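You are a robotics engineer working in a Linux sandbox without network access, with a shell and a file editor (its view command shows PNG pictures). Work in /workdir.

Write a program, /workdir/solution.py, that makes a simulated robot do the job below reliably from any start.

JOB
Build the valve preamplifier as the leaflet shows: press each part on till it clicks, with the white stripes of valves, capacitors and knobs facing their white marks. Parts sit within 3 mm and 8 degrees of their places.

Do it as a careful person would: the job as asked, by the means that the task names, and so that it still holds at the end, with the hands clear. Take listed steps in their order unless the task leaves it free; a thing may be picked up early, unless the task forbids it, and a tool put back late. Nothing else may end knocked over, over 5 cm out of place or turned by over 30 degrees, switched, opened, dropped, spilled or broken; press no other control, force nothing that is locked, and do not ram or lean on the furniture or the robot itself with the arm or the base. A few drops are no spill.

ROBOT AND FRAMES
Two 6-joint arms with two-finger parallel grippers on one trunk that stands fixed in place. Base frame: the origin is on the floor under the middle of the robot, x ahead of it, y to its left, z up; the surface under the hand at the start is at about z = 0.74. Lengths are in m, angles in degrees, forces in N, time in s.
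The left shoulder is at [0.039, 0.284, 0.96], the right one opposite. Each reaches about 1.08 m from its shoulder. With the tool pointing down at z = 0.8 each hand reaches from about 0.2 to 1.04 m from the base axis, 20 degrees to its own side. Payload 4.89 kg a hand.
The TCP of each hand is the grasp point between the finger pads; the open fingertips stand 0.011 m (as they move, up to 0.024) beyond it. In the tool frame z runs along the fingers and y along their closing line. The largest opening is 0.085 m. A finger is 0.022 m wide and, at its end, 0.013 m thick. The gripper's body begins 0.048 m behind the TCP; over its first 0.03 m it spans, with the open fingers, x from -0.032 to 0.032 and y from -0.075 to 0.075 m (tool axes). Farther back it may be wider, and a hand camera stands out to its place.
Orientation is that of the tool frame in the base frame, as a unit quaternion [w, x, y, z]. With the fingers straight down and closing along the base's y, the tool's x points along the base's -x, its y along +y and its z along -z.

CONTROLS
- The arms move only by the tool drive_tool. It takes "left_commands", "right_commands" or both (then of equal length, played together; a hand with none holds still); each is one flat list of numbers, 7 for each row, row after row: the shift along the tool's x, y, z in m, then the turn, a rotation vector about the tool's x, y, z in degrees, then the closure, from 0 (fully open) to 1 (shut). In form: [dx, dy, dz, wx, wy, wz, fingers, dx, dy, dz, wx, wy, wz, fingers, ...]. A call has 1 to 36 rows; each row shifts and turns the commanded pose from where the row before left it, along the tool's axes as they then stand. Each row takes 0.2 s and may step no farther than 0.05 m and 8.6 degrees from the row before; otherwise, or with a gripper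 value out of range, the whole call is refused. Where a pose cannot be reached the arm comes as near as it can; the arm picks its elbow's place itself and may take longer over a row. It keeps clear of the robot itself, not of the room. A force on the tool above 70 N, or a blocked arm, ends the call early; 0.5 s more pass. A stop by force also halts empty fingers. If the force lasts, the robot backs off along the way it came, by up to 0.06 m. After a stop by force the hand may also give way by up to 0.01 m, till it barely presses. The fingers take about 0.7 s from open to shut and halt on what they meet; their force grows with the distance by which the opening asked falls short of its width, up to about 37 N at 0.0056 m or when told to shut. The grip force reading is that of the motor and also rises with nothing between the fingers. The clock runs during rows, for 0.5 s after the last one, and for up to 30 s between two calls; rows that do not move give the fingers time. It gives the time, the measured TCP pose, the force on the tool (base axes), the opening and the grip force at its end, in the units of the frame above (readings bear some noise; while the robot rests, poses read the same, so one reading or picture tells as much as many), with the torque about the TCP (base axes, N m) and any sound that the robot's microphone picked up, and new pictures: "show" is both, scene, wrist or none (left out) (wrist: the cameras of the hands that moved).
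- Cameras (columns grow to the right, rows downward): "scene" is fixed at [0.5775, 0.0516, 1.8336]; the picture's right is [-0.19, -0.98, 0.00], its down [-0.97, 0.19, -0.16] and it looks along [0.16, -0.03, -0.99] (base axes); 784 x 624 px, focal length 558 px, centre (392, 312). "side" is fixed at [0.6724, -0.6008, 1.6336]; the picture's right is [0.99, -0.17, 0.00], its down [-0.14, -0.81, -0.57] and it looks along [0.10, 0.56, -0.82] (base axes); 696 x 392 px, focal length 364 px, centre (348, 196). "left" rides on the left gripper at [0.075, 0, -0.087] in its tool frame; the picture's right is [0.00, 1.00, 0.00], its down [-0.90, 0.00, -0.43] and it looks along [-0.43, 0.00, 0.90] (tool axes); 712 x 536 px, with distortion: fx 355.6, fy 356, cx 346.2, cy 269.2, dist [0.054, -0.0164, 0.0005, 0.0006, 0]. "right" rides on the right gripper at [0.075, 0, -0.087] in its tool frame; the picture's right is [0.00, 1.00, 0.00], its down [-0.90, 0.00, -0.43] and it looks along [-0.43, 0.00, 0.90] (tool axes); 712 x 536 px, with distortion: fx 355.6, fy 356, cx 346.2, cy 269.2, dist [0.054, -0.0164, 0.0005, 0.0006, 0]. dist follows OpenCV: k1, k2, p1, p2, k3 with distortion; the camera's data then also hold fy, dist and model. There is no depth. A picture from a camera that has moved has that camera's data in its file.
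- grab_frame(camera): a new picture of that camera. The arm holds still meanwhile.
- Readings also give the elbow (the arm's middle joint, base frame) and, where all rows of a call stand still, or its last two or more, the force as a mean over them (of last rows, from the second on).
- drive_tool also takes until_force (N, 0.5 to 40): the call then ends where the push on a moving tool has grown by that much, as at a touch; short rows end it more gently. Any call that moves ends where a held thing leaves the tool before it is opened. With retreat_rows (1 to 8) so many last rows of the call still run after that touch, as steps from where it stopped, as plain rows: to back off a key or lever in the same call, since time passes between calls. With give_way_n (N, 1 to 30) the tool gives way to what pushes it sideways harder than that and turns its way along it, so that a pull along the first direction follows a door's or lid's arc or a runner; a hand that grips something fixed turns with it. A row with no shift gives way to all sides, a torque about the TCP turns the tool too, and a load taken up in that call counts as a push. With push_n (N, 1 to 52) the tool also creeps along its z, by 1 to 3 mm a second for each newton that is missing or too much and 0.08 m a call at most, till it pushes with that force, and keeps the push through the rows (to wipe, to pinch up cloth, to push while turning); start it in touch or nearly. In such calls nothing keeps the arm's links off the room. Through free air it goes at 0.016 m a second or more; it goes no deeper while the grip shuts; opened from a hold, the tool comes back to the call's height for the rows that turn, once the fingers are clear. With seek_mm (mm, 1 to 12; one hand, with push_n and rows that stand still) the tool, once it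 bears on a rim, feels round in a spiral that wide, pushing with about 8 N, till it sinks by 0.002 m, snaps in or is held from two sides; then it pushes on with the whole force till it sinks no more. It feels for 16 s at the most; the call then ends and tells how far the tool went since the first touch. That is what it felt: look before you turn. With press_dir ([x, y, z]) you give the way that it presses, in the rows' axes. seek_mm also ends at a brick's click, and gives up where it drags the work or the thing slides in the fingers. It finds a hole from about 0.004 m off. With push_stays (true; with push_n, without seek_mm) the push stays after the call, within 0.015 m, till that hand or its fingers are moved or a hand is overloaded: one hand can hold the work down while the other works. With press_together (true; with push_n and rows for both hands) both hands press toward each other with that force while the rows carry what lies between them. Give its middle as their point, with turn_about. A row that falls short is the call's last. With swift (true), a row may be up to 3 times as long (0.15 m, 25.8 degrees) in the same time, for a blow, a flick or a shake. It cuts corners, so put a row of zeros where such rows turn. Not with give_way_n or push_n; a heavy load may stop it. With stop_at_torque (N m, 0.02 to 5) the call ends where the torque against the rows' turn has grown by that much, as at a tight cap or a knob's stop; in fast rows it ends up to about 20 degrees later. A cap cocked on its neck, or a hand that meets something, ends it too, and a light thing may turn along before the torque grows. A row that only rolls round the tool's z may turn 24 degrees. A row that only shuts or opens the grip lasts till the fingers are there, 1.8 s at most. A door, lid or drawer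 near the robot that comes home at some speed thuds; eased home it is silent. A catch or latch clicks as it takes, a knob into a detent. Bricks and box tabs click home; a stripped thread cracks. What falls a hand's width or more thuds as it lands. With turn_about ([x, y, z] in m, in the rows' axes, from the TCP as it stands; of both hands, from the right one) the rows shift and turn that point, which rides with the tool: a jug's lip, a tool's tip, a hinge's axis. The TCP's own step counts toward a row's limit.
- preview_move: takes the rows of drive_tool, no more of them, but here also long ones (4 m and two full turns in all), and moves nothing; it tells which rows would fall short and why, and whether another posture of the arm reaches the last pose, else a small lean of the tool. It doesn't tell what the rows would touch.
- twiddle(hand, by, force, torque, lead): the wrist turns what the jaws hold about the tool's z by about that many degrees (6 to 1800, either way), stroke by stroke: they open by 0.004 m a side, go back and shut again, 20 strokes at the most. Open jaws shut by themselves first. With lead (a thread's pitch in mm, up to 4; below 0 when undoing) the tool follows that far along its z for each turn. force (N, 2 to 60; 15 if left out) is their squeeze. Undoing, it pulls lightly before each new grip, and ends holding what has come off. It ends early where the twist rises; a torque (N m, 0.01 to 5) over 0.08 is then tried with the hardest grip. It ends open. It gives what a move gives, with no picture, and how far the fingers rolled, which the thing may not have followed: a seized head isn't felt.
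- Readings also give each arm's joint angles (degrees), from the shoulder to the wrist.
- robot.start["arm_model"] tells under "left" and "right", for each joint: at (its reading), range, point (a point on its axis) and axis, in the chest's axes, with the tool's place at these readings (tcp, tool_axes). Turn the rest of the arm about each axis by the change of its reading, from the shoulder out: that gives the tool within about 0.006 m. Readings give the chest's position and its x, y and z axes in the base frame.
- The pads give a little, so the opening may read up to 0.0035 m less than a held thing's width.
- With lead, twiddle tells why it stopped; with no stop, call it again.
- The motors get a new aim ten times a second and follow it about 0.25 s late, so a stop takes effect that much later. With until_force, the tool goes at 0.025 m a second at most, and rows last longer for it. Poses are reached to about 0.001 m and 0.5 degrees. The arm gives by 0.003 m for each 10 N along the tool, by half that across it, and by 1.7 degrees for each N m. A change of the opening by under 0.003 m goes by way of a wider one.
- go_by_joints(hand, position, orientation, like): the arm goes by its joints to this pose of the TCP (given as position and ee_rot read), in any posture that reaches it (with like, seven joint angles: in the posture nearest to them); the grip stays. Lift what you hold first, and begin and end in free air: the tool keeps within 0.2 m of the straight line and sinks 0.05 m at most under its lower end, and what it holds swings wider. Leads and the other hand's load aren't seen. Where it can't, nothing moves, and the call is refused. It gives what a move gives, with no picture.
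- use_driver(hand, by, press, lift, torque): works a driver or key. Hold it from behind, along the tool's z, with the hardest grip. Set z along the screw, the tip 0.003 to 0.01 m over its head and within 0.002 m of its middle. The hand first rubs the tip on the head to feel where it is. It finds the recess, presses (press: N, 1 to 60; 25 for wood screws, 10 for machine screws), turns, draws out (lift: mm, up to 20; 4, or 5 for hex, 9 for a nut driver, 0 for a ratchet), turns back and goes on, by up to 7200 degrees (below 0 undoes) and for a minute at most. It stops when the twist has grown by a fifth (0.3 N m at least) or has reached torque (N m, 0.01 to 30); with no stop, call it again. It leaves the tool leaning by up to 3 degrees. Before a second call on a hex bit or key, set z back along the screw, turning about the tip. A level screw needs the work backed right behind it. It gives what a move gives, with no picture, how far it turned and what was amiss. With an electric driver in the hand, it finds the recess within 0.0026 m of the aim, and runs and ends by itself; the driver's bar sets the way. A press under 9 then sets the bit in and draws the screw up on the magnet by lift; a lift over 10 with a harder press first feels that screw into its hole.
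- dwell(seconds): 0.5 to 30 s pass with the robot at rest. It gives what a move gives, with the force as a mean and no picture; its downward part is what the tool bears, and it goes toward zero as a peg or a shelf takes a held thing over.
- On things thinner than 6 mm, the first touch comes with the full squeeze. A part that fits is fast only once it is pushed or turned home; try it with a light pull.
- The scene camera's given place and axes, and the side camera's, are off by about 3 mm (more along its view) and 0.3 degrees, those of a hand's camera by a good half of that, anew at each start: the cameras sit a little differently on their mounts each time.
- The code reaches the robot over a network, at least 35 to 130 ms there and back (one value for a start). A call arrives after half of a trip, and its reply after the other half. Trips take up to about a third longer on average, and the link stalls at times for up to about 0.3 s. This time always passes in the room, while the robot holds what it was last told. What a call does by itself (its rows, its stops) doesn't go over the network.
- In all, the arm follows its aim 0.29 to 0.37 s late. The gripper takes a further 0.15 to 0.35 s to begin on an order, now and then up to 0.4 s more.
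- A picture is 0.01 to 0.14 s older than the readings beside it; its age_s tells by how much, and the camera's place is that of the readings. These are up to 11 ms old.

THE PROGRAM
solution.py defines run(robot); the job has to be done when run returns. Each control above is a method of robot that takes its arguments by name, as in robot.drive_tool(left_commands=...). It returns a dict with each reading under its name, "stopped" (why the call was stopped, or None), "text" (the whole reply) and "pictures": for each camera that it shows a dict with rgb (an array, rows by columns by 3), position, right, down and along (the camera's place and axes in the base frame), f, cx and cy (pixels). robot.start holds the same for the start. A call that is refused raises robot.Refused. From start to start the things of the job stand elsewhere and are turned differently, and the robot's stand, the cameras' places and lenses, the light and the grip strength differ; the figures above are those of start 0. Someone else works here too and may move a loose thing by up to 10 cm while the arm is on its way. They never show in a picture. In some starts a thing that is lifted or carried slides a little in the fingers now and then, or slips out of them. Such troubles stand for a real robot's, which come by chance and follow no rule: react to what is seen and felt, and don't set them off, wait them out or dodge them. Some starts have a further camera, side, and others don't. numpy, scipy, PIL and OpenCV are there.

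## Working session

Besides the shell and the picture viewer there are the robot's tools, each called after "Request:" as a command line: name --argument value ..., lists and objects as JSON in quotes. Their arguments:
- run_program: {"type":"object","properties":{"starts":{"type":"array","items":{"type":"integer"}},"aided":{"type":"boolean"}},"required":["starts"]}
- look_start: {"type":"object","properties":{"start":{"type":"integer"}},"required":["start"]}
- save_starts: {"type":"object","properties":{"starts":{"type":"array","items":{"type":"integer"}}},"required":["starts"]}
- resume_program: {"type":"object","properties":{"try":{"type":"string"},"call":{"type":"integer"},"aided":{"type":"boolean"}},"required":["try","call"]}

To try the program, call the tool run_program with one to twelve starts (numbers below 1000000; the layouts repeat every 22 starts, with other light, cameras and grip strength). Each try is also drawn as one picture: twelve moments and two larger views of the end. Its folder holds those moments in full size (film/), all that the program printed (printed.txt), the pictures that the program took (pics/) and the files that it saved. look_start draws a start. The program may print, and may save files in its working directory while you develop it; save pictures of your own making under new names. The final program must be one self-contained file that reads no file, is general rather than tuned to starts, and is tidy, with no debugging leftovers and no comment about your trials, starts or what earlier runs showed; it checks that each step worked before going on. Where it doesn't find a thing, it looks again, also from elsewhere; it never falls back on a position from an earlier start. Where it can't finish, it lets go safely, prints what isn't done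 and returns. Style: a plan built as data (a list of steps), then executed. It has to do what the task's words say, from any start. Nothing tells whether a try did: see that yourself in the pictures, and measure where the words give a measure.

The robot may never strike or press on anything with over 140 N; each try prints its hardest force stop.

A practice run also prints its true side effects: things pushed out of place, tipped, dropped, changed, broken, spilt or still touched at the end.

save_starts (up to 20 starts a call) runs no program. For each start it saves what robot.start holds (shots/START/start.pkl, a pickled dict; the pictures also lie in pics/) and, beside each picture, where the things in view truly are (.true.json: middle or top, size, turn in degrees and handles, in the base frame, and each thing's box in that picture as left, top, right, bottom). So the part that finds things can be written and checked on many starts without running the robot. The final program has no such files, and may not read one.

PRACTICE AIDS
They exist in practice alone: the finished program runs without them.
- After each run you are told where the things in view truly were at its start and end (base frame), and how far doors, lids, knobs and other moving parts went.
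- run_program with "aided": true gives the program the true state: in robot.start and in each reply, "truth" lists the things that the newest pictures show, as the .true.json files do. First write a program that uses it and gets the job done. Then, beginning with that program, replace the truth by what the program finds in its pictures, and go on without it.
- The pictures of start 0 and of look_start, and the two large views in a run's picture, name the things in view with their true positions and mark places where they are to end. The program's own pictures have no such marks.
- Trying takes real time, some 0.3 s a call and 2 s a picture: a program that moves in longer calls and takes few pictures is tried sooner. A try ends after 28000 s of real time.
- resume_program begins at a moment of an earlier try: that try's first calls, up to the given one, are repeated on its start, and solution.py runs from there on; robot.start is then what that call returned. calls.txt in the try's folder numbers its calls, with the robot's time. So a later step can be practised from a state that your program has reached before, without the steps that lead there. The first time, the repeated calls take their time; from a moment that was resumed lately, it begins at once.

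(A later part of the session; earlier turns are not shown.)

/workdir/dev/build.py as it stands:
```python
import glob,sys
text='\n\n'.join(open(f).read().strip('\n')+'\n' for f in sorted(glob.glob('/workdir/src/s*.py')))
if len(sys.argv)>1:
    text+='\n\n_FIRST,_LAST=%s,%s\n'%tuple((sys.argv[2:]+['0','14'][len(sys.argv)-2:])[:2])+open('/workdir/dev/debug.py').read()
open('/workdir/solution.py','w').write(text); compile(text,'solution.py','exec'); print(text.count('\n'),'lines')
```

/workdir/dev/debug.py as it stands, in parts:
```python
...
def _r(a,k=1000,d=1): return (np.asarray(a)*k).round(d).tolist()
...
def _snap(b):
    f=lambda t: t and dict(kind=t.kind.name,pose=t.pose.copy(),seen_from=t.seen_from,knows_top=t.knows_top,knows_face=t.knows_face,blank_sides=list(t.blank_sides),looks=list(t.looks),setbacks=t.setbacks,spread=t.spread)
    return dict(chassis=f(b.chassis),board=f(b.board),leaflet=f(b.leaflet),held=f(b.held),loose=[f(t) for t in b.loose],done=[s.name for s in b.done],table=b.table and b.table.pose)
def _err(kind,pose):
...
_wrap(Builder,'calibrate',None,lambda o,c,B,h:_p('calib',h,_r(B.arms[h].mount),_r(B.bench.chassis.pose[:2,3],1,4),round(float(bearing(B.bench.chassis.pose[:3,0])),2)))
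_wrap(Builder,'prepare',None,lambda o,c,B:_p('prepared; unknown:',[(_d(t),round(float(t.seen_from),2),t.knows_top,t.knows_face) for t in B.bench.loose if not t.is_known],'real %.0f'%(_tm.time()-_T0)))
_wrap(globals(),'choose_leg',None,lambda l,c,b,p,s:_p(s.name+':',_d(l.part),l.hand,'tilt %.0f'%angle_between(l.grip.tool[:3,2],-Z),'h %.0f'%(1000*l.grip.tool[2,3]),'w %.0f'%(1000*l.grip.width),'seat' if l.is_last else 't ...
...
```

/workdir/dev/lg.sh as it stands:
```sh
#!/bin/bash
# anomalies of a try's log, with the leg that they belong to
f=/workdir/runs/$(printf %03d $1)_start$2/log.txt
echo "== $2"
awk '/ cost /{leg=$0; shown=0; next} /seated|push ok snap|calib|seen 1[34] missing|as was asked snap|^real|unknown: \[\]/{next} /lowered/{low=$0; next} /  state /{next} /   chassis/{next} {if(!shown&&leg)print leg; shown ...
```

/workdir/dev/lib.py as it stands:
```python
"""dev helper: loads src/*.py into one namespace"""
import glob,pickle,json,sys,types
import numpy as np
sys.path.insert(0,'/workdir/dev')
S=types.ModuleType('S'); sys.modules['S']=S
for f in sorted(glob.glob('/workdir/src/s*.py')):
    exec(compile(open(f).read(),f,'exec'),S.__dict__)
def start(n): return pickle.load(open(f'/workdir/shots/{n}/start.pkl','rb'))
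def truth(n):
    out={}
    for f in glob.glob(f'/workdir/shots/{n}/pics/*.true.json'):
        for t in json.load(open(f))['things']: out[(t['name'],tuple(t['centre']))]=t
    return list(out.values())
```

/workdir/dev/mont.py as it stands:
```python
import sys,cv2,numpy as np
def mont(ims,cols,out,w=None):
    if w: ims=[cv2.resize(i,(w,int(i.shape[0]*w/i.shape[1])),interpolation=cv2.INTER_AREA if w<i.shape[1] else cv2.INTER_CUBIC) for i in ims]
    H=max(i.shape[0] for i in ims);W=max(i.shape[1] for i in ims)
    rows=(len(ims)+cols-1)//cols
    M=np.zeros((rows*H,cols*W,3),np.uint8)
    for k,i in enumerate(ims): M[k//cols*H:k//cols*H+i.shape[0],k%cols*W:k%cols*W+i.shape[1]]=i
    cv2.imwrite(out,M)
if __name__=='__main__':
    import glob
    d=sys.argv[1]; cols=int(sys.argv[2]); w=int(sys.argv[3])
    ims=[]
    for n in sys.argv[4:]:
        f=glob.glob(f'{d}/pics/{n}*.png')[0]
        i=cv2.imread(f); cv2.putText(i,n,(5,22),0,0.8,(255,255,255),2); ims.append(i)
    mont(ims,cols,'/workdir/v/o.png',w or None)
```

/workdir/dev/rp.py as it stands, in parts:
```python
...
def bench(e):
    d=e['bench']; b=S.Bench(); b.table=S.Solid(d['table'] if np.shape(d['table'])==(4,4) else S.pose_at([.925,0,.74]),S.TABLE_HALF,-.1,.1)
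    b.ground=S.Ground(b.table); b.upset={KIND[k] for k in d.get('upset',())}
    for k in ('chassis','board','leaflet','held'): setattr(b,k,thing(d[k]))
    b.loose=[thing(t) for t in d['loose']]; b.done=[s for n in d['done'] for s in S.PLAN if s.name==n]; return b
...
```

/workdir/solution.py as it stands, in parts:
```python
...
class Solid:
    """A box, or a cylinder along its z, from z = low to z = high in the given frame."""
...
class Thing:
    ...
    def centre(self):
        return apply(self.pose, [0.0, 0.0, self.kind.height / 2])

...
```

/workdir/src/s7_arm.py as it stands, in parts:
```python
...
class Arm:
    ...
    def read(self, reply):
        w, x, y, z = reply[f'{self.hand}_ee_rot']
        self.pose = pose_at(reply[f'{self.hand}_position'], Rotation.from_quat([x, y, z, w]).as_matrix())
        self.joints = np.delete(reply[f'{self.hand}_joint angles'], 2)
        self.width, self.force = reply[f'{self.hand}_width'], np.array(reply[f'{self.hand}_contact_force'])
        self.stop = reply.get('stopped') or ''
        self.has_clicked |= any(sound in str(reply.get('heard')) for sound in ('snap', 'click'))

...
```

```bash
cd /workdir && python3 - <<'E'
p='dev/debug.py'; s=open(p).read()
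s=s.replace("setbacks=t.setbacks,spread=t.spread)","setbacks=t.setbacks,spread=t.spread,certainty=t.certainty)")
s=s.replace("table=b.table and b.table.pose)","table=b.table and b.table.pose,upset=[k.name for k in b.upset],clutter=[(c.pose,c.half,c.low,c.high) if hasattr(c,'low') else c.__dict__ for c in b.clutter])")
s=s.replace("_MOST=7","_MOST=10")
open(p,'w').write(s)
E
grep -n "class Solid" -A22 src/s2_geometry.py; grep -n "class Ground" -A48 src/s4_finders.py
```

```text
87:class Solid:
88-    """A box, or a cylinder along its z, from z = low to z = high in the given frame."""
89-
90-    def __init__(self, frame, half, low, high, is_round=False):
91-        self.pose = frame @ pose_at([0.0, 0.0, (low + high) / 2])
92-        self.half = np.array([*half, (high - low) / 2])
93-        self.is_round = is_round
94-        self.centre = self.pose[:3, 3]
95-        self.extent = np.abs(self.pose[:3, :3]) @ self.half
96-
97-    def distance(self, points):
98-        inner = np.abs(local(self.pose, points))
99-        over = inner - self.half
100-        if self.is_round:
101-            over = np.stack([length(inner[..., :2]) - self.half[0], over[..., 2]], axis=-1)
102-        return length(np.maximum(over, 0.0)) + np.minimum(over.max(axis=-1), 0.0)
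103-
104-    def hides(self, eye, points):
105-        """Which points lie behind this solid, seen from the eye."""
106-        start = local(self.pose, eye)
107-        way = local(self.pose, points) - start + 1e-12
108-        near, far = (-self.half - start) / way, (self.half - start) / way
109-        enter, leave = np.minimum(near, far), np.maximum(near, far)
69:class Ground:
70-    """A map of the table in cells of 0.01 m, which tells where big things stand that are none of the kit's."""
71-
72-    def __init__(self, table):
73-        ticks = (np.arange(0.015 - half, half, 0.01) for half in TABLE_HALF)
74-        self.cells = apply(table.pose, np.stack(np.meshgrid(*ticks, [0.0]), axis=-1)[:, :, 0])
75-        self.is_bare, self.is_covered = np.zeros((2, *self.cells.shape[:2]), bool)
76-
77-    def enter(self, view, solids):
78-        is_seen = view.sees(self.cells, solids) & (unit(view.eye - self.cells)[..., 2] > 0.4)
79-        is_foreign = sample(view.likeness('foreign'), view.project(self.cells)) > 0.5
80-        self.is_bare |= is_seen & ~is_foreign
81-        self.is_covered |= is_seen & is_foreign
82-
83-    def clutter(self):
84-        patches = cv2.morphologyEx((self.is_covered & ~self.is_bare).astype(np.uint8), cv2.MORPH_OPEN, np.ones((3, 3)))
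85-        count, labels = cv2.connectedComponents(patches)
86-        boxes = []
87-        for cells in (self.cells[labels == index] for index in range(1, count)):
88-            if len(cells) > 50:
89-                middle, sides, yaw = cv2.minAreaRect(cells[:, :2].astype(np.float32))
90-                boxes.append(Solid(pose_at([*middle, TABLE], turn(Z, yaw)), np.array(sides) / 2 + 0.005, 0.0, 0.07))
91-        return boxes
92-
93-
94-# ------------------------------------------------------------------ the chassis's print and holes
95-
96-def landmarks():
97-    """Rows of: place on the chassis, sign of its contrast, half its window, least and greatest area."""
98-    dot, hole, mark = (-1.0, 0.0045, 1.5e-6, 9e-6), (-1.0, 0.0042, 4e-6, 20e-6), (1.0, 0.009, 30e-6, 60e-6)
99-    rows = []
100-    for step in PLAN:
101-        seat = np.array(step.seat)
102-        if step.kind is VALVE:
103-            rows.append((seat[0], 0.0226, DECK + 0.0003, *mark))
104-            rows += [(*(seat + [x, y, 0.0]), *hole) for x, y in ((0.007, 0), (-0.007, 0), (0, 0.0055), (0, -0.0085))]
105-        elif step.kind in KNOBS:
106-            rows.append((seat[0], -0.0314, DECK + 0.0003, *mark))
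107-            rows += [(*(seat + 0.021 * radial(BACK + 27.0 * n))[:2], DECK, *dot) for n in range(-5, 6) if n]
108-    return np.array(rows)
109-
110-
111-LANDMARKS = landmarks()
112-
113-
114-def landmarks_in_sight(view, pose, solids):
115-    points = apply(pose, LANDMARKS[:, :3])
116-    rims = points[:, None] + 0.7 * LANDMARKS[:, 4, None, None] * radial([0.0, 90.0, 180.0, 270.0]) + 0.001 * Z
117-    way = view.eye - points
```

```bash
cd /workdir && python3 - <<'E'
p='dev/debug.py'; s=open(p).read()
s=s.replace("clutter=[(c.pose,c.half,c.low,c.high) if hasattr(c,'low') else c.__dict__ for c in b.clutter]","clutter=[(c.pose,c.half) for c in b.clutter]")
s=s.replace("'real %.0f'%(_tm.time()-_T0)))","'real %.0f'%(_tm.time()-_T0),'clutter',[(_r(c.centre[:2],1,2),_r(c.half[:2],1,2)) for c in B.bench.clutter]))")
open(p,'w').write(s)
p='dev/rp.py'; s=open(p).read()
s=s.replace("    for k in ('chassis','board','leaflet','held')","    b.clutter=[S.Solid(p,h[:2],-h[2],h[2]) for p,h in d.get('clutter',())]\n    for k in ('chassis','board','leaflet','held')")
open(p,'w').write(s)
E
python3 dev/build.py debug; python3 -m pyflakes solution.py 2>/dev/null | head; df -h /workdir | tail -1; du -sh runs
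```

```text
2181 lines
/dev/vda        252G  2.9G   79G   4% /
834M	runs
```

Request:
run_program --starts '[57,70,72,71,75,78,80,81,83,84,86,87]' --aided true

```text
start 57: the program ran to its end; ended at 902 s after 265 calls; force stops 0; side effects: none; picture: runs/012_start57/film.png
truly, at the start (base frame, m): preamp chassis middle [0.824, -0.096, 0.774], turned 180.0 degrees; valve middle [0.906, 0.25, 0.78], turned -106.0 degrees; valve shield middle [0.731, -0.36, 0.774], turned 84.0 degrees; valve middle [0.797, 0.224, 0.78], turned -117.0 degrees; valve shield middle [0.835, -0.315, 0.774], turned 8.0 degrees; valve middle [0.622, -0.033, 0.78], turned 154.0 degrees; valve shield middle [0.844, -0.496, 0.774], turned 48.0 degrees; transformer middle [0.855, 0.156, 0.779], turned -82.0 degrees; transformer middle [1.008, 0.155, 0.774], turned -96.0 degrees; capacitor middle [0.679, 0.254, 0.754], turned -89.0 degrees; capacitor middle [1.03, -0.018, 0.754], turned -170.0 degrees; large knob middle [0.965, -0.522, 0.75], turned 112.0 degrees; small knob middle [0.652, -0.281, 0.75], turned -2.0 degrees; small knob middle [0.741, -0.288, 0.75], turned 46.0 degrees; large knob middle [0.982, -0.392, 0.75], turned 16.0 degrees; valve board middle [0.81, 0.12, 0.748], turned -90.0 degrees
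truly, at the end (base frame, m): preamp chassis middle [0.823, -0.096, 0.774], turned 180.0 degrees; valve middle [0.881, -0.148, 0.838], turned 178.0 degrees; valve shield middle [0.731, -0.36, 0.774], turned 84.0 degrees; valve middle [0.823, -0.148, 0.838], turned -180.0 degrees; valve shield middle [0.881, -0.148, 0.828], turned 23.0 degrees; valve middle [0.622, -0.033, 0.78], turned 154.0 degrees; valve shield middle [0.823, -0.148, 0.828], turned 77.0 degrees; transformer middle [0.941, -0.149, 0.832], turned 180.0 degrees; transformer middle [0.705, -0.147, 0.832], turned 180.0 degrees; capacitor middle [0.912, -0.092, 0.824], turned 180.0 degrees; capacitor middle [1.03, -0.018, 0.754], turned -170.0 degrees; large knob middle [0.936, -0.041, 0.807], turned 179.0 degrees; small knob middle [0.784, -0.039, 0.807], turned -180.0 degrees; small knob middle [0.864, -0.04, 0.807], turned -179.0 degrees; large knob middle [0.712, -0.039, 0.807], turned 179.0 degrees
Not done: valve V3, shield V3, right capacitor
real 1447 in robot calls 837 pictures 65

start 70: the program ran to its end; ended at 1100 s after 405 calls; force stops 0; side effects: none; picture: runs/012_start70/film.png
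truly, at the start (base frame, m): preamp chassis middle [0.798, -0.073, 0.774], turned -90.0 degrees; valve middle [0.652, -0.028, 0.78], turned -116.0 degrees; valve shield middle [0.832, -0.424, 0.774], turned -135.0 degrees; valve middle [1.011, -0.093, 0.78], turned 12.0 degrees; valve shield middle [0.721, -0.367, 0.774], turned 171.0 degrees; valve middle [0.946, -0.032, 0.78], turned 147.0 degrees; valve shield middle [0.664, -0.11, 0.774], turned 81.0 degrees; transformer middle [0.681, 0.319, 0.774], turned 123.0 degrees; transformer middle [0.918, 0.134, 0.779], turned -96.0 degrees; capacitor middle [0.667, 0.06, 0.754], turned 143.0 degrees; capacitor middle [0.832, 0.327, 0.754], turned 85.0 degrees; large knob middle [0.802, -0.336, 0.75], turned -144.0 degrees; small knob middle [0.939, -0.135, 0.75], turned -62.0 degrees; small knob middle [0.886, -0.301, 0.75], turned 100.0 degrees; large knob middle [0.637, -0.275, 0.75], turned -136.0 degrees; valve board middle [0.81, 0.17, 0.748], turned -90.0 degrees
truly, at the end (base frame, m): preamp chassis middle [0.798, -0.073, 0.774], turned -90.0 degrees; valve middle [0.85, -0.073, 0.838], turned -90.0 degrees; valve shield middle [0.85, -0.015, 0.828], turned -63.0 degrees; valve middle [0.85, -0.015, 0.838], turned -90.0 degrees; valve shield middle [0.849, -0.131, 0.828], turned -144.0 degrees; valve middle [0.85, -0.13, 0.838], turned -90.0 degrees; valve shield middle [0.85, -0.073, 0.828], turned 111.0 degrees; transformer middle [0.85, 0.045, 0.832], turned 90.0 degrees; transformer middle [0.849, -0.191, 0.832], turned -90.0 degrees; capacitor middle [0.793, -0.161, 0.824], turned -90.0 degrees; capacitor middle [0.794, 0.015, 0.824], turned -90.0 degrees; large knob middle [0.741, -0.185, 0.807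], turned -90.0 degrees; small knob middle [0.742, -0.033, 0.807], turned -90.0 degrees; small knob middle [0.741, -0.113, 0.807], turned -90.0 degrees; large knob middle [0.742, 0.039, 0.807], turned -90.0 degrees
The preamplifier is built.
real 1630 in robot calls 1233 pictures 79

start 72: the program ran to its end; ended at 997 s after 372 calls; force stops 0; side effects: none; picture: runs/012_start72/film.png
truly, at the start (base frame, m): preamp chassis middle [0.85, -0.03, 0.774], turned -90.0 degrees; valve middle [0.997, 0.002, 0.78], turned -126.0 degrees; valve shield middle [0.714, -0.107, 0.774], turned 90.0 degrees; valve middle [0.769, 0.342, 0.78], turned -111.0 degrees; valve shield middle [0.769, -0.241, 0.774], turned -18.0 degrees; valve middle [0.841, 0.351, 0.78], turned -6.0 degrees; valve shield middle [0.873, -0.401, 0.774], turned -107.0 degrees; transformer middle [0.939, 0.379, 0.774], turned -100.0 degrees; transformer middle [1.0, -0.133, 0.774], turned 171.0 degrees; capacitor middle [0.677, 0.107, 0.753], turned 83.0 degrees; capacitor middle [0.715, 0.029, 0.753], turned -99.0 degrees; large knob middle [0.681, -0.346, 0.75], turned 172.0 degrees; small knob middle [0.728, -0.006, 0.75], turned -169.0 degrees; small knob middle [0.694, -0.204, 0.75], turned 160.0 degrees; large knob middle [1.066, -0.277, 0.75], turned 117.0 degrees; valve board middle [0.86, 0.22, 0.748], turned -90.0 degrees
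truly, at the end (base frame, m): preamp chassis middle [0.85, -0.03, 0.774], turned -90.0 degrees; valve middle [0.902, -0.088, 0.838], turned -91.0 degrees; valve shield middle [0.902, -0.03, 0.828], turned 135.0 degrees; valve middle [0.901, -0.03, 0.838], turned -90.0 degrees; valve shield middle [0.902, 0.028, 0.828], turned -48.0 degrees; valve middle [0.902, 0.028, 0.838], turned -89.0 degrees; valve shield middle [0.902, -0.088, 0.828], turned -32.0 degrees; transformer middle [0.902, 0.089, 0.832], turned 90.0 degrees; transformer middle [0.902, -0.148, 0.832], turned -90.0 degrees; capacitor middle [0.846, 0.058, 0.824], turned -90.0 degrees; capacitor middle [0.845, -0.119, 0.824], turned -90.0 degrees; large knob middle [0.794, 0.082, 0.807], turned -90.0 degrees; small knob middle [0.794, 0.01, 0.807], turned -92.0 degrees; small knob middle [0.794, -0.07, 0.807], turned -91.0 degrees; large knob middle [0.794, -0.142, 0.807], turned -90.0 degrees
The preamplifier is built.
real 1426 in robot calls 1033 pictures 72

start 71: the program ran to its end; ended at 843 s after 324 calls; force stops 0; side effects: none; picture: runs/012_start71/film.png
truly, at the start (base frame, m): preamp chassis middle [0.88, -0.125, 0.774], turned 97.0 degrees; valve middle [0.719, -0.112, 0.78], turned 82.0 degrees; valve shield middle [1.043, -0.298, 0.774], turned -158.0 degrees; valve middle [0.724, 0.28, 0.78], turned -49.0 degrees; valve shield middle [0.983, -0.38, 0.774], turned 120.0 degrees; valve middle [0.867, 0.108, 0.785], turned -52.0 degrees; valve shield middle [0.649, -0.359, 0.774], turned 147.0 degrees; transformer middle [0.879, 0.307, 0.774], turned 88.0 degrees; transformer middle [0.94, 0.113, 0.779], turned -93.0 degrees; capacitor middle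 [0.663, 0.218, 0.754], turned 131.0 degrees; capacitor middle [0.644, 0.056, 0.754], turned -138.0 degrees; large knob middle [0.686, -0.049, 0.75], turned 109.0 degrees; small knob middle [0.759, -0.319, 0.75], turned -45.0 degrees; small knob middle [0.724, -0.368, 0.75], turned 83.0 degrees; large knob middle [0.648, -0.199, 0.75], turned 89.0 degrees; valve board middle [0.83, 0.142, 0.748], turned -87.0 degrees
truly, at the end (base frame, m): preamp chassis middle [0.88, -0.125, 0.774], turned 97.0 degrees; valve middle [0.829, -0.131, 0.838], turned 97.0 degrees; valve shield middle [0.822, -0.074, 0.828], turned 149.0 degrees; valve middle [0.822, -0.074, 0.838], turned 97.0 degrees; valve shield middle [0.836, -0.189, 0.828], turned -172.0 degrees; valve middle [0.836, -0.19, 0.838], turned 98.0 degrees; valve shield middle [0.829, -0.132, 0.828], turned -146.0 degrees; transformer middle [0.843, -0.249, 0.832], turned 97.0 degrees; transformer middle [0.815, -0.014, 0.832], turned -83.0 degrees; capacitor middle [0.873, -0.037, 0.824], turned 97.0 degrees; capacitor middle [0.894, -0.212, 0.824], turned 97.0 degrees; large knob middle [0.949, -0.23, 0.807], turned 97.0 degrees; small knob middle [0.931, -0.079, 0.807], turned 97.0 degrees; small knob middle [0.941, -0.158, 0.807], turned 98.0 degrees; large knob middle [0.922, -0.007, 0.807], turned 97.0 degrees
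The preamplifier is built.
real 1158 in robot calls 889 pictures 62

start 75: the program ran to its end; ended at 1128 s after 408 calls; force stops 0; side effects: none; picture: runs/012_start75/film.png
truly, at the start (base frame, m): preamp chassis middle [0.856, -0.132, 0.774], turned -1.0 degrees; valve middle [0.652, -0.106, 0.78], turned -37.0 degrees; valve shield middle [0.747, -0.453, 0.774], turned 70.0 degrees; valve middle [0.812, 0.236, 0.78], turned 123.0 degrees; valve shield middle [0.967, -0.513, 0.774], turned 17.0 degrees; valve middle [0.659, -0.241, 0.78], turned -152.0 degrees; valve shield middle [0.821, -0.289, 0.774], turned 45.0 degrees; transformer middle [0.831, 0.147, 0.779], turned -77.0 degrees; transformer middle [0.727, 0.28, 0.774], turned -22.0 degrees; capacitor middle [0.621, -0.053, 0.753], turned -56.0 degrees; capacitor middle [1.011, 0.146, 0.754], turned -24.0 degrees; large knob middle [0.948, -0.402, 0.75], turned -17.0 degrees; small knob middle [0.748, -0.333, 0.75], turned -161.0 degrees; small knob middle [0.683, -0.302, 0.75], turned 152.0 degrees; large knob middle [0.801, -0.548, 0.75], turned 120.0 degrees; valve board middle [0.789, 0.107, 0.748], turned -85.0 degrees
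truly, at the end (base frame, m): preamp chassis middle [0.856, -0.132, 0.774], turned -1.0 degrees; valve middle [0.857, -0.08, 0.838], turned 0.0 degrees; valve shield middle [0.799, -0.079, 0.828], turned 86.0 degrees; valve middle [0.799, -0.079, 0.838], turned 0.0 degrees; valve shield middle [0.91, -0.08, 0.841], turned -119.0 degrees; valve middle [0.915, -0.081, 0.838], turned 0.0 degrees; valve shield middle [0.857, -0.08, 0.828], turned 56.0 degrees; transformer middle [0.74, -0.078, 0.832], turned -1.0 degrees; transformer middle [0.976, -0.083, 0.832], turned -1.0 degrees; capacitor middle [0.768, -0.135, 0.824], turned -1.0 degrees; capacitor middle [0.944, -0.138, 0.824], turned -1.0 degrees; large knob middle [0.743, -0.186, 0.807], turned 0.0 degrees; small knob middle [0.815, -0.188, 0.807], turned 0.0 degrees; small knob middle [0.895, -0.189, 0.807], turned -1.0 degrees; large knob middle [0.967, -0.19, 0.807], turned -3.0 degrees
Not done: shield V3
real 1599 in robot calls 1209 pictures 88

start 78: the program ran to its end; ended at 821 s after 303 calls; force stops 0; side effects: none; picture: runs/012_start78/film.png
truly, at the start (base frame, m): preamp chassis middle [0.798, -0.102, 0.774], turned -93.0 degrees; valve middle [0.993, -0.119, 0.78], turned -48.0 degrees; valve shield middle [0.883, -0.351, 0.774], turned -83.0 degrees; valve middle [0.63, -0.047, 0.78], turned -101.0 degrees; valve shield middle [0.648, -0.236, 0.774], turned -57.0 degrees; valve middle [0.961, -0.006, 0.78], turned -16.0 degrees; valve shield middle [0.912, -0.516, 0.774], turned -150.0 degrees; transformer middle [1.076, 0.158, 0.774], turned 147.0 degrees; transformer middle [0.752, 0.301, 0.774], turned -50.0 degrees; capacitor middle [0.671, 0.026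, 0.754], turned -93.0 degrees; capacitor middle [0.775, 0.206, 0.771], turned -60.0 degrees; large knob middle [0.731, -0.319, 0.75], turned -23.0 degrees; small knob middle [0.642, -0.125, 0.75], turned 131.0 degrees; small knob middle [0.714, -0.459, 0.75], turned -103.0 degrees; large knob middle [0.979, -0.207, 0.75], turned -124.0 degrees; valve board middle [0.81, 0.17, 0.748], turned -90.0 degrees
truly, at the end (base frame, m): preamp chassis middle [0.798, -0.102, 0.774], turned -93.0 degrees; valve middle [0.853, -0.046, 0.838], turned -93.0 degrees; valve shield middle [0.847, -0.163, 0.828], turned -41.0 degrees; valve middle [0.85, -0.105, 0.838], turned -93.0 degrees; valve shield middle [0.853, -0.047, 0.828], turned -76.0 degrees; valve middle [0.846, -0.163, 0.838], turned -94.0 degrees; valve shield middle [0.85, -0.105, 0.828], turned -94.0 degrees; transformer middle [0.856, 0.013, 0.832], turned 87.0 degrees; transformer middle [0.843, -0.223, 0.832], turned -93.0 degrees; capacitor middle [0.789, -0.19, 0.824], turned -93.0 degrees; capacitor middle [0.798, -0.014, 0.823], turned -93.0 degrees; large knob middle [0.748, 0.013, 0.807], turned -93.0 degrees; small knob middle [0.74, -0.139, 0.807], turned -94.0 degrees; small knob middle [0.744, -0.059, 0.807], turned -92.0 degrees; large knob middle [0.736, -0.211, 0.807], turned -95.0 degrees
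The preamplifier is built.
real 1172 in robot calls 892 pictures 55

start 80: the program ran to its end; ended at 919 s after 361 calls; force stops 0; side effects: none; picture: runs/012_start80/film.png
truly, at the start (base frame, m): preamp chassis middle [0.793, 0.035, 0.774], turned -89.0 degrees; valve middle [0.644, 0.17, 0.78], turned 82.0 degrees; valve shield middle [1.088, -0.217, 0.774], turned 23.0 degrees; valve middle [0.696, 0.416, 0.78], turned 121.0 degrees; valve shield middle [0.868, -0.197, 0.774], turned -153.0 degrees; valve middle [0.634, 0.304, 0.78], turned 3.0 degrees; valve shield middle [0.701, -0.216, 0.774], turned -145.0 degrees; transformer middle [0.835, 0.404, 0.774], turned -168.0 degrees; transformer middle [0.946, 0.049, 0.774], turned -103.0 degrees; capacitor middle [0.635, 0.046, 0.754], turned -20.0 degrees; capacitor middle [0.939, 0.157, 0.754], turned 20.0 degrees; large knob middle [0.708, -0.312, 0.75], turned -52.0 degrees; small knob middle [0.665, -0.067, 0.75], turned -61.0 degrees; small knob middle [0.951, -0.122, 0.75], turned 131.0 degrees; large knob middle [0.98, -0.054, 0.75], turned -18.0 degrees; valve board middle [0.81, 0.27, 0.748], turned -90.0 degrees
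truly, at the end (base frame, m): preamp chassis middle [0.793, 0.035, 0.774], turned -89.0 degrees; valve middle [0.845, 0.036, 0.838], turned -91.0 degrees; valve shield middle [0.846, -0.022, 0.828], turned 68.0 degrees; valve middle [0.846, -0.022, 0.838], turned -88.0 degrees; valve shield middle [0.845, 0.036, 0.828], turned -93.0 degrees; valve middle [0.844, 0.094, 0.838], turned -89.0 degrees; valve shield middle [0.844, 0.094, 0.828], turned -175.0 degrees; transformer middle [0.843, 0.154, 0.832], turned 91.0 degrees; transformer middle [0.847, -0.082, 0.832], turned 91.0 degrees; capacitor middle [0.787, 0.123, 0.824], turned -89.0 degrees; capacitor middle [0.79, -0.053, 0.824], turned -89.0 degrees; large knob middle [0.735, 0.146, 0.807], turned -89.0 degrees; small knob middle [0.736, 0.074, 0.807], turned -89.0 degrees; small knob middle [0.737, -0.006, 0.807], turned -89.0 degrees; large knob middle [0.738, -0.078, 0.807], turned -89.0 degrees
The preamplifier is built.
real 1296 in robot calls 944 pictures 70

start 81: the program ran to its end; ended at 1024 s after 362 calls; force stops 0; side effects: none; picture: runs/012_start81/film.png
truly, at the start (base frame, m): preamp chassis middle [0.8, 0.07, 0.774], turned -90.0 degrees; valve middle [0.674, 0.044, 0.78], turned 80.0 degrees; valve shield middle [0.666, -0.018, 0.774], turned 163.0 degrees; valve middle [0.653, 0.206, 0.78], turned -139.0 degrees; valve shield middle [0.937, -0.306, 0.774], turned -178.0 degrees; valve middle [0.937, 0.131, 0.78], turned 20.0 degrees; valve shield middle [0.963, 0.033, 0.774], turned 145.0 degrees; transformer middle [1.003, 0.187, 0.774], turned -102.0 degrees; transformer middle [0.918, 0.284, 0.779], turned -96.0 degrees; capacitor middle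 [0.923, 0.439, 0.754], turned -111.0 degrees; capacitor middle [0.732, 0.441, 0.754], turned 127.0 degrees; large knob middle [0.903, -0.153, 0.75], turned 90.0 degrees; small knob middle [0.835, -0.366, 0.75], turned 56.0 degrees; small knob middle [0.786, -0.194, 0.75], turned -103.0 degrees; large knob middle [0.716, -0.355, 0.75], turned 61.0 degrees; valve board middle [0.81, 0.32, 0.748], turned -90.0 degrees
truly, at the end (base frame, m): preamp chassis middle [0.8, 0.07, 0.774], turned -90.0 degrees; valve middle [0.852, 0.012, 0.838], turned -90.0 degrees; valve shield middle [0.852, 0.07, 0.828], turned 148.0 degrees; valve middle [0.852, 0.07, 0.838], turned -90.0 degrees; valve shield middle [0.852, 0.012, 0.828], turned -118.0 degrees; valve middle [0.852, 0.128, 0.838], turned -90.0 degrees; valve shield middle [0.852, 0.128, 0.828], turned 145.0 degrees; transformer middle [0.852, 0.188, 0.832], turned -90.0 degrees; transformer middle [0.852, -0.048, 0.832], turned -90.0 degrees; capacitor middle [0.796, -0.018, 0.824], turned -90.0 degrees; capacitor middle [0.796, 0.158, 0.824], turned -90.0 degrees; large knob middle [0.744, -0.042, 0.807], turned -90.0 degrees; small knob middle [0.744, 0.03, 0.807], turned -90.0 degrees; small knob middle [0.744, 0.11, 0.807], turned -90.0 degrees; large knob middle [0.744, 0.182, 0.807], turned -90.0 degrees
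The preamplifier is built.
real 1498 in robot calls 1149 pictures 66

start 83: the program ran to its end; ended at 859 s after 337 calls; force stops 0; side effects: none; picture: runs/012_start83/film.png
truly, at the start (base frame, m): preamp chassis middle [0.864, -0.036, 0.774], turned 176.0 degrees; valve middle [0.769, 0.1, 0.78], turned 179.0 degrees; valve shield middle [0.934, -0.244, 0.774], turned -62.0 degrees; valve middle [0.961, 0.109, 0.78], turned -125.0 degrees; valve shield middle [1.11, -0.317, 0.774], turned -33.0 degrees; valve middle [1.04, 0.3, 0.78], turned 26.0 degrees; valve shield middle [0.919, -0.373, 0.774], turned 135.0 degrees; transformer middle [0.823, 0.381, 0.774], turned 158.0 degrees; transformer middle [0.844, 0.107, 0.774], turned -77.0 degrees; capacitor middle [0.734, 0.385, 0.754], turned -122.0 degrees; capacitor middle [0.962, 0.316, 0.758], turned 40.0 degrees; large knob middle [0.773, -0.367, 0.75], turned -49.0 degrees; small knob middle [0.854, -0.244, 0.75], turned -48.0 degrees; small knob middle [0.863, -0.192, 0.75], turned -19.0 degrees; large knob middle [0.74, -0.192, 0.75], turned 156.0 degrees; valve board middle [0.86, 0.22, 0.748], turned -90.0 degrees
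truly, at the end (base frame, m): preamp chassis middle [0.864, -0.037, 0.774], turned 176.0 degrees; valve middle [0.86, -0.089, 0.838], turned 176.0 degrees; valve shield middle [0.86, -0.088, 0.828], turned -52.0 degrees; valve middle [0.917, -0.093, 0.838], turned 174.0 degrees; valve shield middle [0.802, -0.084, 0.828], turned -23.0 degrees; valve middle [0.802, -0.084, 0.838], turned 174.0 degrees; valve shield middle [0.917, -0.093, 0.828], turned 145.0 degrees; transformer middle [0.978, -0.096, 0.832], turned -4.0 degrees; transformer middle [0.743, -0.079, 0.832], turned -4.0 degrees; capacitor middle [0.952, -0.039, 0.824], turned 176.0 degrees; capacitor middle [0.776, -0.026, 0.823], turned 176.0 degrees; large knob middle [0.756, 0.028, 0.807], turned 175.0 degrees; small knob middle [0.908, 0.016, 0.807], turned 176.0 degrees; small knob middle [0.828, 0.022, 0.807], turned 176.0 degrees; large knob middle [0.98, 0.011, 0.807], turned 174.0 degrees
The preamplifier is built.
real 1152 in robot calls 897 pictures 65

start 84: the program ran to its end; ended at 912 s after 329 calls; force stops 0; side effects: none; picture: runs/012_start84/film.png
truly, at the start (base frame, m): preamp chassis middle [0.866, -0.148, 0.774], turned -94.0 degrees; valve middle [0.675, -0.104, 0.78], turned 160.0 degrees; valve shield middle [0.728, -0.355, 0.774], turned -29.0 degrees; valve middle [0.692, 0.019, 0.78], turned 62.0 degrees; valve shield middle [0.941, -0.412, 0.774], turned 1.0 degrees; valve middle [1.04, -0.077, 0.78], turned 104.0 degrees; valve shield middle [0.825, -0.434, 0.774], turned -66.0 degrees; transformer middle [0.929, 0.147, 0.779], turned -90.0 degrees; transformer middle [1.019, -0.159, 0.774], turned 99.0 degrees; capacitor middle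 [0.964, 0.318, 0.754], turned 131.0 degrees; capacitor middle [0.785, 0.29, 0.754], turned 101.0 degrees; large knob middle [0.719, -0.267, 0.75], turned -151.0 degrees; small knob middle [0.828, -0.522, 0.75], turned -55.0 degrees; small knob middle [1.01, -0.251, 0.75], turned 86.0 degrees; large knob middle [0.702, -0.188, 0.75], turned -14.0 degrees; valve board middle [0.879, 0.117, 0.748], turned -98.0 degrees
truly, at the end (base frame, m): preamp chassis middle [0.865, -0.148, 0.774], turned -94.0 degrees; valve middle [0.917, -0.152, 0.838], turned -96.0 degrees; valve shield middle [0.922, -0.094, 0.828], turned 31.0 degrees; valve middle [0.922, -0.094, 0.838], turned -96.0 degrees; valve shield middle [0.917, -0.152, 0.828], turned 73.0 degrees; valve middle [0.913, -0.21, 0.838], turned -94.0 degrees; valve shield middle [0.913, -0.21, 0.828], turned -129.0 degrees; transformer middle [0.927, -0.034, 0.832], turned -94.0 degrees; transformer middle [1.004, -0.151, 0.759], turned 91.0 degrees; capacitor middle [0.854, -0.235, 0.824], turned -94.0 degrees; capacitor middle [0.868, -0.06, 0.824], turned -94.0 degrees; large knob middle [0.801, -0.255, 0.807], turned -94.0 degrees; small knob middle [0.807, -0.183, 0.807], turned -94.0 degrees; small knob middle [0.813, -0.104, 0.807], turned -94.0 degrees; large knob middle [0.818, -0.032, 0.807], turned -95.0 degrees
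Not done: transformer OUTPUT
real 1358 in robot calls 922 pictures 71

start 86: the program ran to its end; ended at 908 s after 344 calls; force stops 0; side effects: none; picture: runs/012_start86/film.png
truly, at the start (base frame, m): preamp chassis middle [0.843, 0.062, 0.774], turned -90.0 degrees; valve middle [0.63, 0.249, 0.78], turned -160.0 degrees; valve shield middle [0.8, -0.188, 0.774], turned 101.0 degrees; valve middle [0.893, 0.473, 0.78], turned -24.0 degrees; valve shield middle [1.005, -0.28, 0.774], turned -25.0 degrees; valve middle [0.718, 0.485, 0.78], turned 49.0 degrees; valve shield middle [0.721, -0.149, 0.774], turned -28.0 degrees; transformer middle [0.887, 0.355, 0.779], turned -84.0 degrees; transformer middle [0.997, 0.044, 0.774], turned 53.0 degrees; capacitor middle [0.679, 0.416, 0.754], turned 104.0 degrees; capacitor middle [0.967, 0.17, 0.754], turned -169.0 degrees; large knob middle [1.026, -0.172, 0.75], turned -117.0 degrees; small knob middle [0.672, 0.047, 0.75], turned 27.0 degrees; small knob middle [0.757, -0.256, 0.75], turned 179.0 degrees; large knob middle [0.651, -0.127, 0.75], turned -172.0 degrees; valve board middle [0.841, 0.32, 0.748], turned -92.0 degrees
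truly, at the end (base frame, m): preamp chassis middle [0.843, 0.062, 0.774], turned -90.0 degrees; valve middle [0.894, 0.004, 0.838], turned -91.0 degrees; valve shield middle [0.895, 0.12, 0.828], turned 70.0 degrees; valve middle [0.895, 0.062, 0.838], turned -91.0 degrees; valve shield middle [0.894, 0.004, 0.828], turned 34.0 degrees; valve middle [0.895, 0.12, 0.838], turned -89.0 degrees; valve shield middle [0.895, 0.062, 0.828], turned -58.0 degrees; transformer middle [0.895, 0.18, 0.832], turned 90.0 degrees; transformer middle [0.894, -0.056, 0.832], turned -90.0 degrees; capacitor middle [0.838, -0.026, 0.824], turned -90.0 degrees; capacitor middle [0.839, 0.15, 0.824], turned -90.0 degrees; large knob middle [0.786, -0.049, 0.807], turned -91.0 degrees; small knob middle [0.787, 0.103, 0.807], turned -90.0 degrees; small knob middle [0.786, 0.023, 0.807], turned -90.0 degrees; large knob middle [0.787, 0.175, 0.807], turned -90.0 degrees
The preamplifier is built.
real 1321 in robot calls 939 pictures 77

start 87: the program ran to its end; ended at 738 s after 289 calls; force stops 0; side effects: none; picture: runs/012_start87/film.png
truly, at the start (base frame, m): preamp chassis middle [0.835, -0.039, 0.774], turned 34.0 degrees; valve middle [0.634, 0.267, 0.78], turned 111.0 degrees; valve shield middle [0.917, -0.265, 0.774], turned -78.0 degrees; valve middle [0.914, 0.338, 0.78], turned 20.0 degrees; valve shield middle [0.721, -0.257, 0.774], turned -154.0 degrees; valve middle [0.631, 0.203, 0.78], turned 110.0 degrees; valve shield middle [0.861, -0.406, 0.774], turned 14.0 degrees; transformer middle [0.987, 0.184, 0.774], turned -83.0 degrees; transformer middle [0.918, 0.184, 0.779], turned -96.0 degrees; capacitor middle [0.644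, 0.374, 0.754], turned -101.0 degrees; capacitor middle [0.714, 0.344, 0.754], turned 77.0 degrees; large knob middle [0.648, -0.243, 0.75], turned 12.0 degrees; small knob middle [0.822, -0.232, 0.75], turned 153.0 degrees; small knob middle [0.628, -0.131, 0.75], turned 109.0 degrees; large knob middle [0.747, -0.365, 0.75], turned -145.0 degrees; valve board middle [0.81, 0.22, 0.748], turned -90.0 degrees
truly, at the end (base frame, m): preamp chassis middle [0.835, -0.039, 0.774], turned 34.0 degrees; valve middle [0.854, 0.036, 0.838], turned 34.0 degrees; valve shield middle [0.806, 0.004, 0.828], turned -59.0 degrees; valve middle [0.806, 0.004, 0.838], turned 35.0 degrees; valve shield middle [0.758, -0.029, 0.828], turned -135.0 degrees; valve middle [0.758, -0.029, 0.838], turned 35.0 degrees; valve shield middle [0.854, 0.036, 0.828], turned 48.0 degrees; transformer middle [0.707, -0.062, 0.832], turned 34.0 degrees; transformer middle [0.904, 0.07, 0.832], turned 34.0 degrees; capacitor middle [0.764, -0.092, 0.824], turned 34.0 degrees; capacitor middle [0.91, 0.006, 0.824], turned 34.0 degrees; large knob middle [0.773, -0.148, 0.807], turned 35.0 degrees; small knob middle [0.899, -0.064, 0.807], turned 33.0 degrees; small knob middle [0.833, -0.108, 0.807], turned 33.0 degrees; large knob middle [0.959, -0.024, 0.807], turned 33.0 degrees
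The preamplifier is built.
real 1088 in robot calls 798 pictures 50
```

```bash
cd /workdir; for s in 57 75 84; do W=190 dev/lg.sh 12 $s 70; done
```

```text
== 57
 39 129 prepared; unknown: [('capacitor[1.03, -0.023, 0.749]L', 0.21, True, False)] real 219 clutter [([0.84, 0.56], [0.12, 0.07])]
 56 209 valve V1: valve[0.905, 0.251, 0.786] left tilt 30 h 49 w 30 seat cost 2.4
 68 238 lowered 10.3 err[0.0, 0.0, -0.0] yaw1 tilt0/1
Setback: no valve is to be found
190 632 left capacitor: capacitor[0.703, 0.158, 0.777] left tilt 30 h 33 w 26 seat cost 0.6
200 660 lowered 8.4 err[-0.0, 0.0, -0.0] yaw-1 tilt0/0
Setback: no grip brings a capacitor to its seat
251 861 knob LEVEL: black knob[0.982, -0.392, 0.75] right tilt 15 h 31 w 34 seat cost 0.8
Not done: valve V3, shield V3, right capacitor
== 75
 47 138 prepared; unknown: [('valve[0.66, -0.241, 0.786]', 0.21, True, False)] real 256 clutter [([0.85, 0.51], [0.02, 0.1])]
110 300 shield V1: shield[0.748, -0.453, 0.774] right tilt 0 h 62 w 44 seat cost 0.0
117 316 r thud F [-0.6, 0.3, 0.0] w 0.043
118 317 r the held thing left the tool F [-0.2, -1.2, -1.3] w 0.0001
Setback: the right arm was stopped on its way
121 322 seen +shield[0.748, -0.451, 0.774]
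134 358 shield V3: shield[0.967, -0.513, 0.774] right tilt 15 h 62 w 44 seat cost 0.1
132 354 lowered -0.8 err[-0.0, -0.0, 0.0] yaw33 tilt0/0
Setback: the shield has left the fingers
141 373 r the held thing left the tool F [0.7, -1.1, -1.9] w 0.0
143 377 seen +shield[0.957, -0.543, 0.774]
145 385 shield V3: shield[0.964, -0.542, 0.762]L right tilt 45 h 71 w 44 seat cost 3.0
150 404 r the held thing left the tool F [0.9, 0.5, 0.3] w 0.0
Setback: the shield has left the fingers
153 410 seen +shield[0.936, -0.536, 0.774]
167 447 shield V3: shield[0.678, 0.386, 0.774] left tilt 30 h 73 w 44 seat cost 0.7
178 478 lowered 12.2 err[0.0, -0.0, 0.0] yaw-141 tilt0/180
179 496 l push F [-11.2, -1.9, 6.4] w 0.0427 [0.0012, -0.0005, -0.0014]
183 502 lowered -1.1 notruth
184 519 l push F [5.9, 12.6, 7.4] w 0.0427 [-0.0037, -0.0021, -0.0019]
191 527 lowered 11.4 notruth
192 536 l push ok F [-0.6, 0.2, -0.1] w 0.0427 [0.001, -0.004, -0.0166]
193 546 l push ok F [0.2, 0.8, 0.9] w 0.0427 [0.0002, 0.0005, -0.013]
196 555 l push ok F [0.0, 0.3, 1.1] w 0.0428 [-0.0003, 0.0003, 0.0]
199 566 l push ok F [1.5, -2.4, 0.7] w 0.0426 [0.0013, -0.0006, -0.0064]
Setback: shield V3 did not click
200 568 l the held thing left the tool F [-0.5, 0.8, -0.4] w 0.0002
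Setback: no shield is to be found
393 1093 knob LEVEL: black knob[0.801, -0.548, 0.75] right tilt 15 h 31 w 34 seat cost 1.2
Not done: shield V3
== 84
 28 99 seen +valve[0.674, -0.105, 0.786]
 43 149 prepared; unknown: [('valve[0.692, 0.02, 0.786]', 0.21, True, False), ('valve[1.039, -0.075, 0.786]', 0.25, True, False), ('valve[0.675, -0.103, 0.786]', 0.26, True, False)] real 285
 49 167 valve V2: yellow transformer[1.018, -0.157, 0.78] right tilt 30 h 43 w 45 to [0.733, -0.495, 0.751] cost 3.2
 55 188 r the held thing left the tool F [0.3, 1.3, -0.3] w 0.0
Setback: the yellow transformer has left the fingers
 58 194 seen +yellow transformer[0.991, -0.148, 0.78]
137 416 shield V2: shield[0.825, -0.433, 0.774] right tilt 15 h 62 w 44 seat cost 0.2
134 404 lowered 4.9 err[0.0, 0.0, -0.0] yaw-1 tilt0/0
Setback: the shield has left the fingers
144 433 r the held thing left the tool F [-0.5, -1.0, -0.8] w 0.0
146 437 seen +shield[0.744, -0.385, 0.774]
187 537 transformer INPUT: green transformer[0.929, 0.148, 0.785] left tilt 60 h 41 w 37 seat cost 1.8
202 569 lowered 8.8 err[0.0, 1.0, 0.0] yaw179 tilt0/0
Setback: no grip brings a yellow transformer to its seat
313 878 knob LEVEL: black knob[0.719, -0.267, 0.75] right tilt 0 h 32 w 34 seat cost 0.4
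Not done: transformer OUTPUT
```

```bash
cd /workdir && for s in 70 72 71 78 80 81 83 86 87; do W=150 dev/lg.sh 12 $s 40; done; grep -h "prepared" runs/012_*/log.txt | sed 's/.*clutter//'
```

```text
== 70
 43 126 prepared; unknown: [('capacitor[0.838, 0.327, 0.753]L', 0.21, True, False), ('capacitor[0.671, 0.065, 0.753]L', 0.21, True, False)] real 220 c
 43 126 valve V2: red knob[0.94, -0.135, 0.75] right tilt 15 h 32 w 26 to [0.683, -0.475, 0.74] cost 4.1
 53 149 seen -shield[0.833, -0.425, 0.774] +shield[0.781, -0.394, 0.774]
102 269 valve V3: valve[0.694, -0.564, 0.786] right tilt 0 h 50 w 30 seat cost 0.4
117 298 lowered 10.4 err[0.0, 1.0, 0.0] yaw-7 tilt0/1
118 315 r push F [-0.7, 2.1, 8.2] w 0.0281 [0.0045, 0.0039, 0.0001]
122 320 lowered 10.5 notruth
123 337 r push F [-1.7, -0.9, 7.4] w 0.0281 [-0.0031, 0.0042, 0.0]
127 342 lowered 10.4 notruth
128 359 r push F [-0.1, -0.6, 7.8] w 0.0281 [0.0041, -0.0048, -0.0013]
133 365 lowered 10.3 notruth
134 382 r push F [-3.9, 4.7, 6.0] w 0.0281 [0.0073, -0.0025, -0.0016]
Setback: valve V3 did not click
230 617 transformer INPUT: green transformer[0.682, 0.319, 0.78] left tilt 15 h 44 w 37 seat cost 0.3
243 646 lowered 9.4 err[0.0, -0.0, 4.0] yaw0 tilt0/3
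244 657 l push ok F [0.9, -0.4, -1.1] w 0.0379 [-0.0035, 0.0007, -0.0034]
391 1069 knob LEVEL: black knob[0.802, -0.336, 0.75] right tilt 0 h 32 w 34 seat cost 0.4
The preamplifier is built.
== 72
 45 132 valve V2: valve[0.996, 0.003, 0.786] right tilt 30 h 49 w 30 to [0.743, -0.445, 0.751] cost 4.7
Setback: met something on the way down to the valve
216 574 left capacitor: capacitor[0.671, 0.11, 0.753]L left tilt 45 h 38 w 26 to [0.755, 0.257, 0.756] cost 6.0
227 605 lowered 16.5 err[0.0, -0.0, 1.0] yaw-1 tilt0/0
Setback: the capacitor does not come to rest
358 960 knob LEVEL: black knob[0.742, -0.264, 0.75] right tilt 0 h 32 w 34 seat cost 0.6
The preamplifier is built.
== 71
 49 142 prepared; unknown: [('capacitor[0.64, 0.059, 0.753]L', 0.21, True, False)] real 240 clutter [([0.84, 0.62], [0.09, 0.12])]
 63 188 valve V1: valve[0.866, 0.107, 0.791] right tilt 30 h 49 w 30 seat cost 1.4
 73 220 lowered 5.7 err[0.0, -1.0, 0.0] yaw-2 tilt0/0
 74 238 r push F [0.8, 9.7, 5.3] w 0.0278 [0.0026, -0.0018, -0.0039]
101 296 shield V2: shield[0.649, -0.359, 0.774] right tilt 0 h 62 w 44 seat cost 0.1
 98 289 lowered 10.4 err[-1.0, 0.0, -1.0] yaw-0 tilt0/1
Setback: did not close on the shield
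111 322 seen -shield[0.649, -0.359, 0.774] +shield[0.668, -0.417, 0.774]
308 808 knob LEVEL: black knob[0.646, -0.2, 0.75] right tilt 15 h 31 w 34 seat cost 0.9
The preamplifier is built.
== 78
 18 60 seen +yellow transformer[0.751, 0.302, 0.78]
 41 128 prepared; unknown: [('valve[0.96, -0.008, 0.786]', 0.21, True, False), ('yellow transformer[0.751, 0.302, 0.78]', 0.23, False, True)] real 207
 60 180 valve V1: valve[0.992, -0.121, 0.786] right tilt 30 h 49 w 30 seat cost 1.1
 72 211 lowered 6.1 err[-1.0, 0.0, 0.0] yaw-3 tilt0/0
 73 225 r push ok F [0.3, -2.2, 0.0] w 0.0285 [-0.001, 0.0043, -0.006]
288 788 knob LEVEL: black knob[0.978, -0.208, 0.75] right tilt 15 h 31 w 34 seat cost 0.8
The preamplifier is built.
== 80
 49 149 prepared; unknown: [('capacitor[0.633, 0.041, 0.753]L', 0.22, True, False), ('valve[0.635, 0.302, 0.786]', 0.16, True, False), ('valve[0.697, 
223 582 left capacitor: capacitor[0.938, 0.162, 0.753]L left tilt 82 h 23 w 26 to [0.808, 0.42, 0.753]L cost 19.8
219 576 lowered 0.7 err[0.0, -1.0, 0.0] yaw40 tilt0/0
Setback: did not close on the capacitor
236 640 board lost
284 749 knob BASS: red knob[0.666, -0.068, 0.75] left tilt 0 h 32 w 26 seat cost 0.4
281 738 lowered 10.3 err[-1.0, 0.0, 0.0] yaw-0 tilt0/0
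Setback: did not close on the red knob
293 768 seen -red knob[0.666, -0.068, 0.75] +red knob[0.636, 0.012, 0.75]
344 882 knob LEVEL: black knob[0.981, -0.055, 0.75] right tilt 30 h 30 w 34 seat cost 1.6
The preamplifier is built.
== 81
 53 178 prepared; unknown: [('valve[0.674, 0.043, 0.786]', 0.21, True, False)] real 331 clutter [([0.83, 0.69], [0.12, 0.02])]
242 689 right capacitor: capacitor[0.688, -0.174, 0.753]L right tilt 60 h 33 w 26 seat cost 5.0
254 721 lowered 11.4 err[-0.0, 0.0, 1.0] yaw-13 tilt0/1
255 738 r push F [0.8, -2.6, 8.1] w 0.0269 [-0.0055, -0.0007, -0.0005]
260 744 lowered 11.0 notruth
261 761 r push F [2.5, -1.4, 8.4] w 0.0263 [-0.0069, -0.0012, -0.0004]
266 767 lowered 10.6 notruth
267 784 r push F [1.8, 5.2, 7.9] w 0.0263 [0.0034, -0.0045, -0.0003]
270 788 lowered 10.9 notruth
271 805 r push F [3.3, 0.5, 7.1] w 0.0263 [0.0011, -0.0053, -0.0003]
Setback: right capacitor did not click
346 978 knob LEVEL: black knob[0.903, -0.153, 0.75] right tilt 0 h 32 w 34 seat cost 0.6
The preamplifier is built.
== 83
 49 145 prepared; unknown: [('capacitor[0.73, 0.387, 0.753]L', 0.21, True, False), ('capacitor[0.965, 0.311, 0.756]L', 0.21, True, False)] real 266 cl
321 814 knob LEVEL: black knob[0.774, -0.368, 0.75] right tilt 0 h 32 w 34 seat cost 0.6
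The preamplifier is built.
== 86
 45 132 prepared; unknown: [('capacitor[0.686, 0.417, 0.753]L', 0.23, True, False), ('capacitor[0.967, 0.175, 0.753]L', 0.21, True, False)] real 236 c
214 582 right capacitor: capacitor[0.686, 0.418, 0.753]L left tilt 45 h 38 w 26 to [0.737, 0.359, 0.756] cost 7.8
211 576 lowered 8.9 err[1.0, 0.0, -0.0] yaw-0 tilt0/0
Setback: met something on the way down to the capacitor
224 608 right capacitor: capacitor[0.686, 0.417, 0.753]L left tilt 45 h 38 w 26 to [0.737, 0.359, 0.756] cost 7.8
Setback: met something on the way down to the capacitor
234 633 right capacitor: capacitor[0.686, 0.418, 0.753]L left tilt 45 h 38 w 26 to [0.737, 0.359, 0.756] cost 7.8
Setback: met something on the way down to the capacitor
244 660 right capacitor: capacitor[0.686, 0.418, 0.753]L left tilt 45 h 38 w 26 to [0.737, 0.359, 0.756] cost 7.8
Setback: met something on the way down to the capacitor
328 867 knob LEVEL: black knob[1.026, -0.172, 0.75] right tilt 30 h 30 w 34 seat cost 1.4
The preamplifier is built.
== 87
 20 75 seen +valve[0.63, 0.203, 0.786]
276 702 knob LEVEL: black knob[0.748, -0.365, 0.75] right tilt 45 h 27 w 34 seat cost 2.7
The preamplifier is built.
 [([0.84, 0.56], [0.12, 0.07])]
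 [([0.82, 0.58], [0.05, 0.06])]
 [([0.84, 0.62], [0.09, 0.12])]
 [([0.84, 0.61], [0.03, 0.06])]
 [([0.85, 0.51], [0.02, 0.1])]
 [([0.84, 0.56], [0.05, 0.12])]
 []
 [([0.83, 0.69], [0.12, 0.02])]
 [([0.89, 0.64], [0.07, 0.12])]
 [([0.89, 0.55], [0.12, 0.06])]
 [([0.83, 0.7], [0.11, 0.02])]
 [([0.89, 0.61], [0.06, 0.04])]
```

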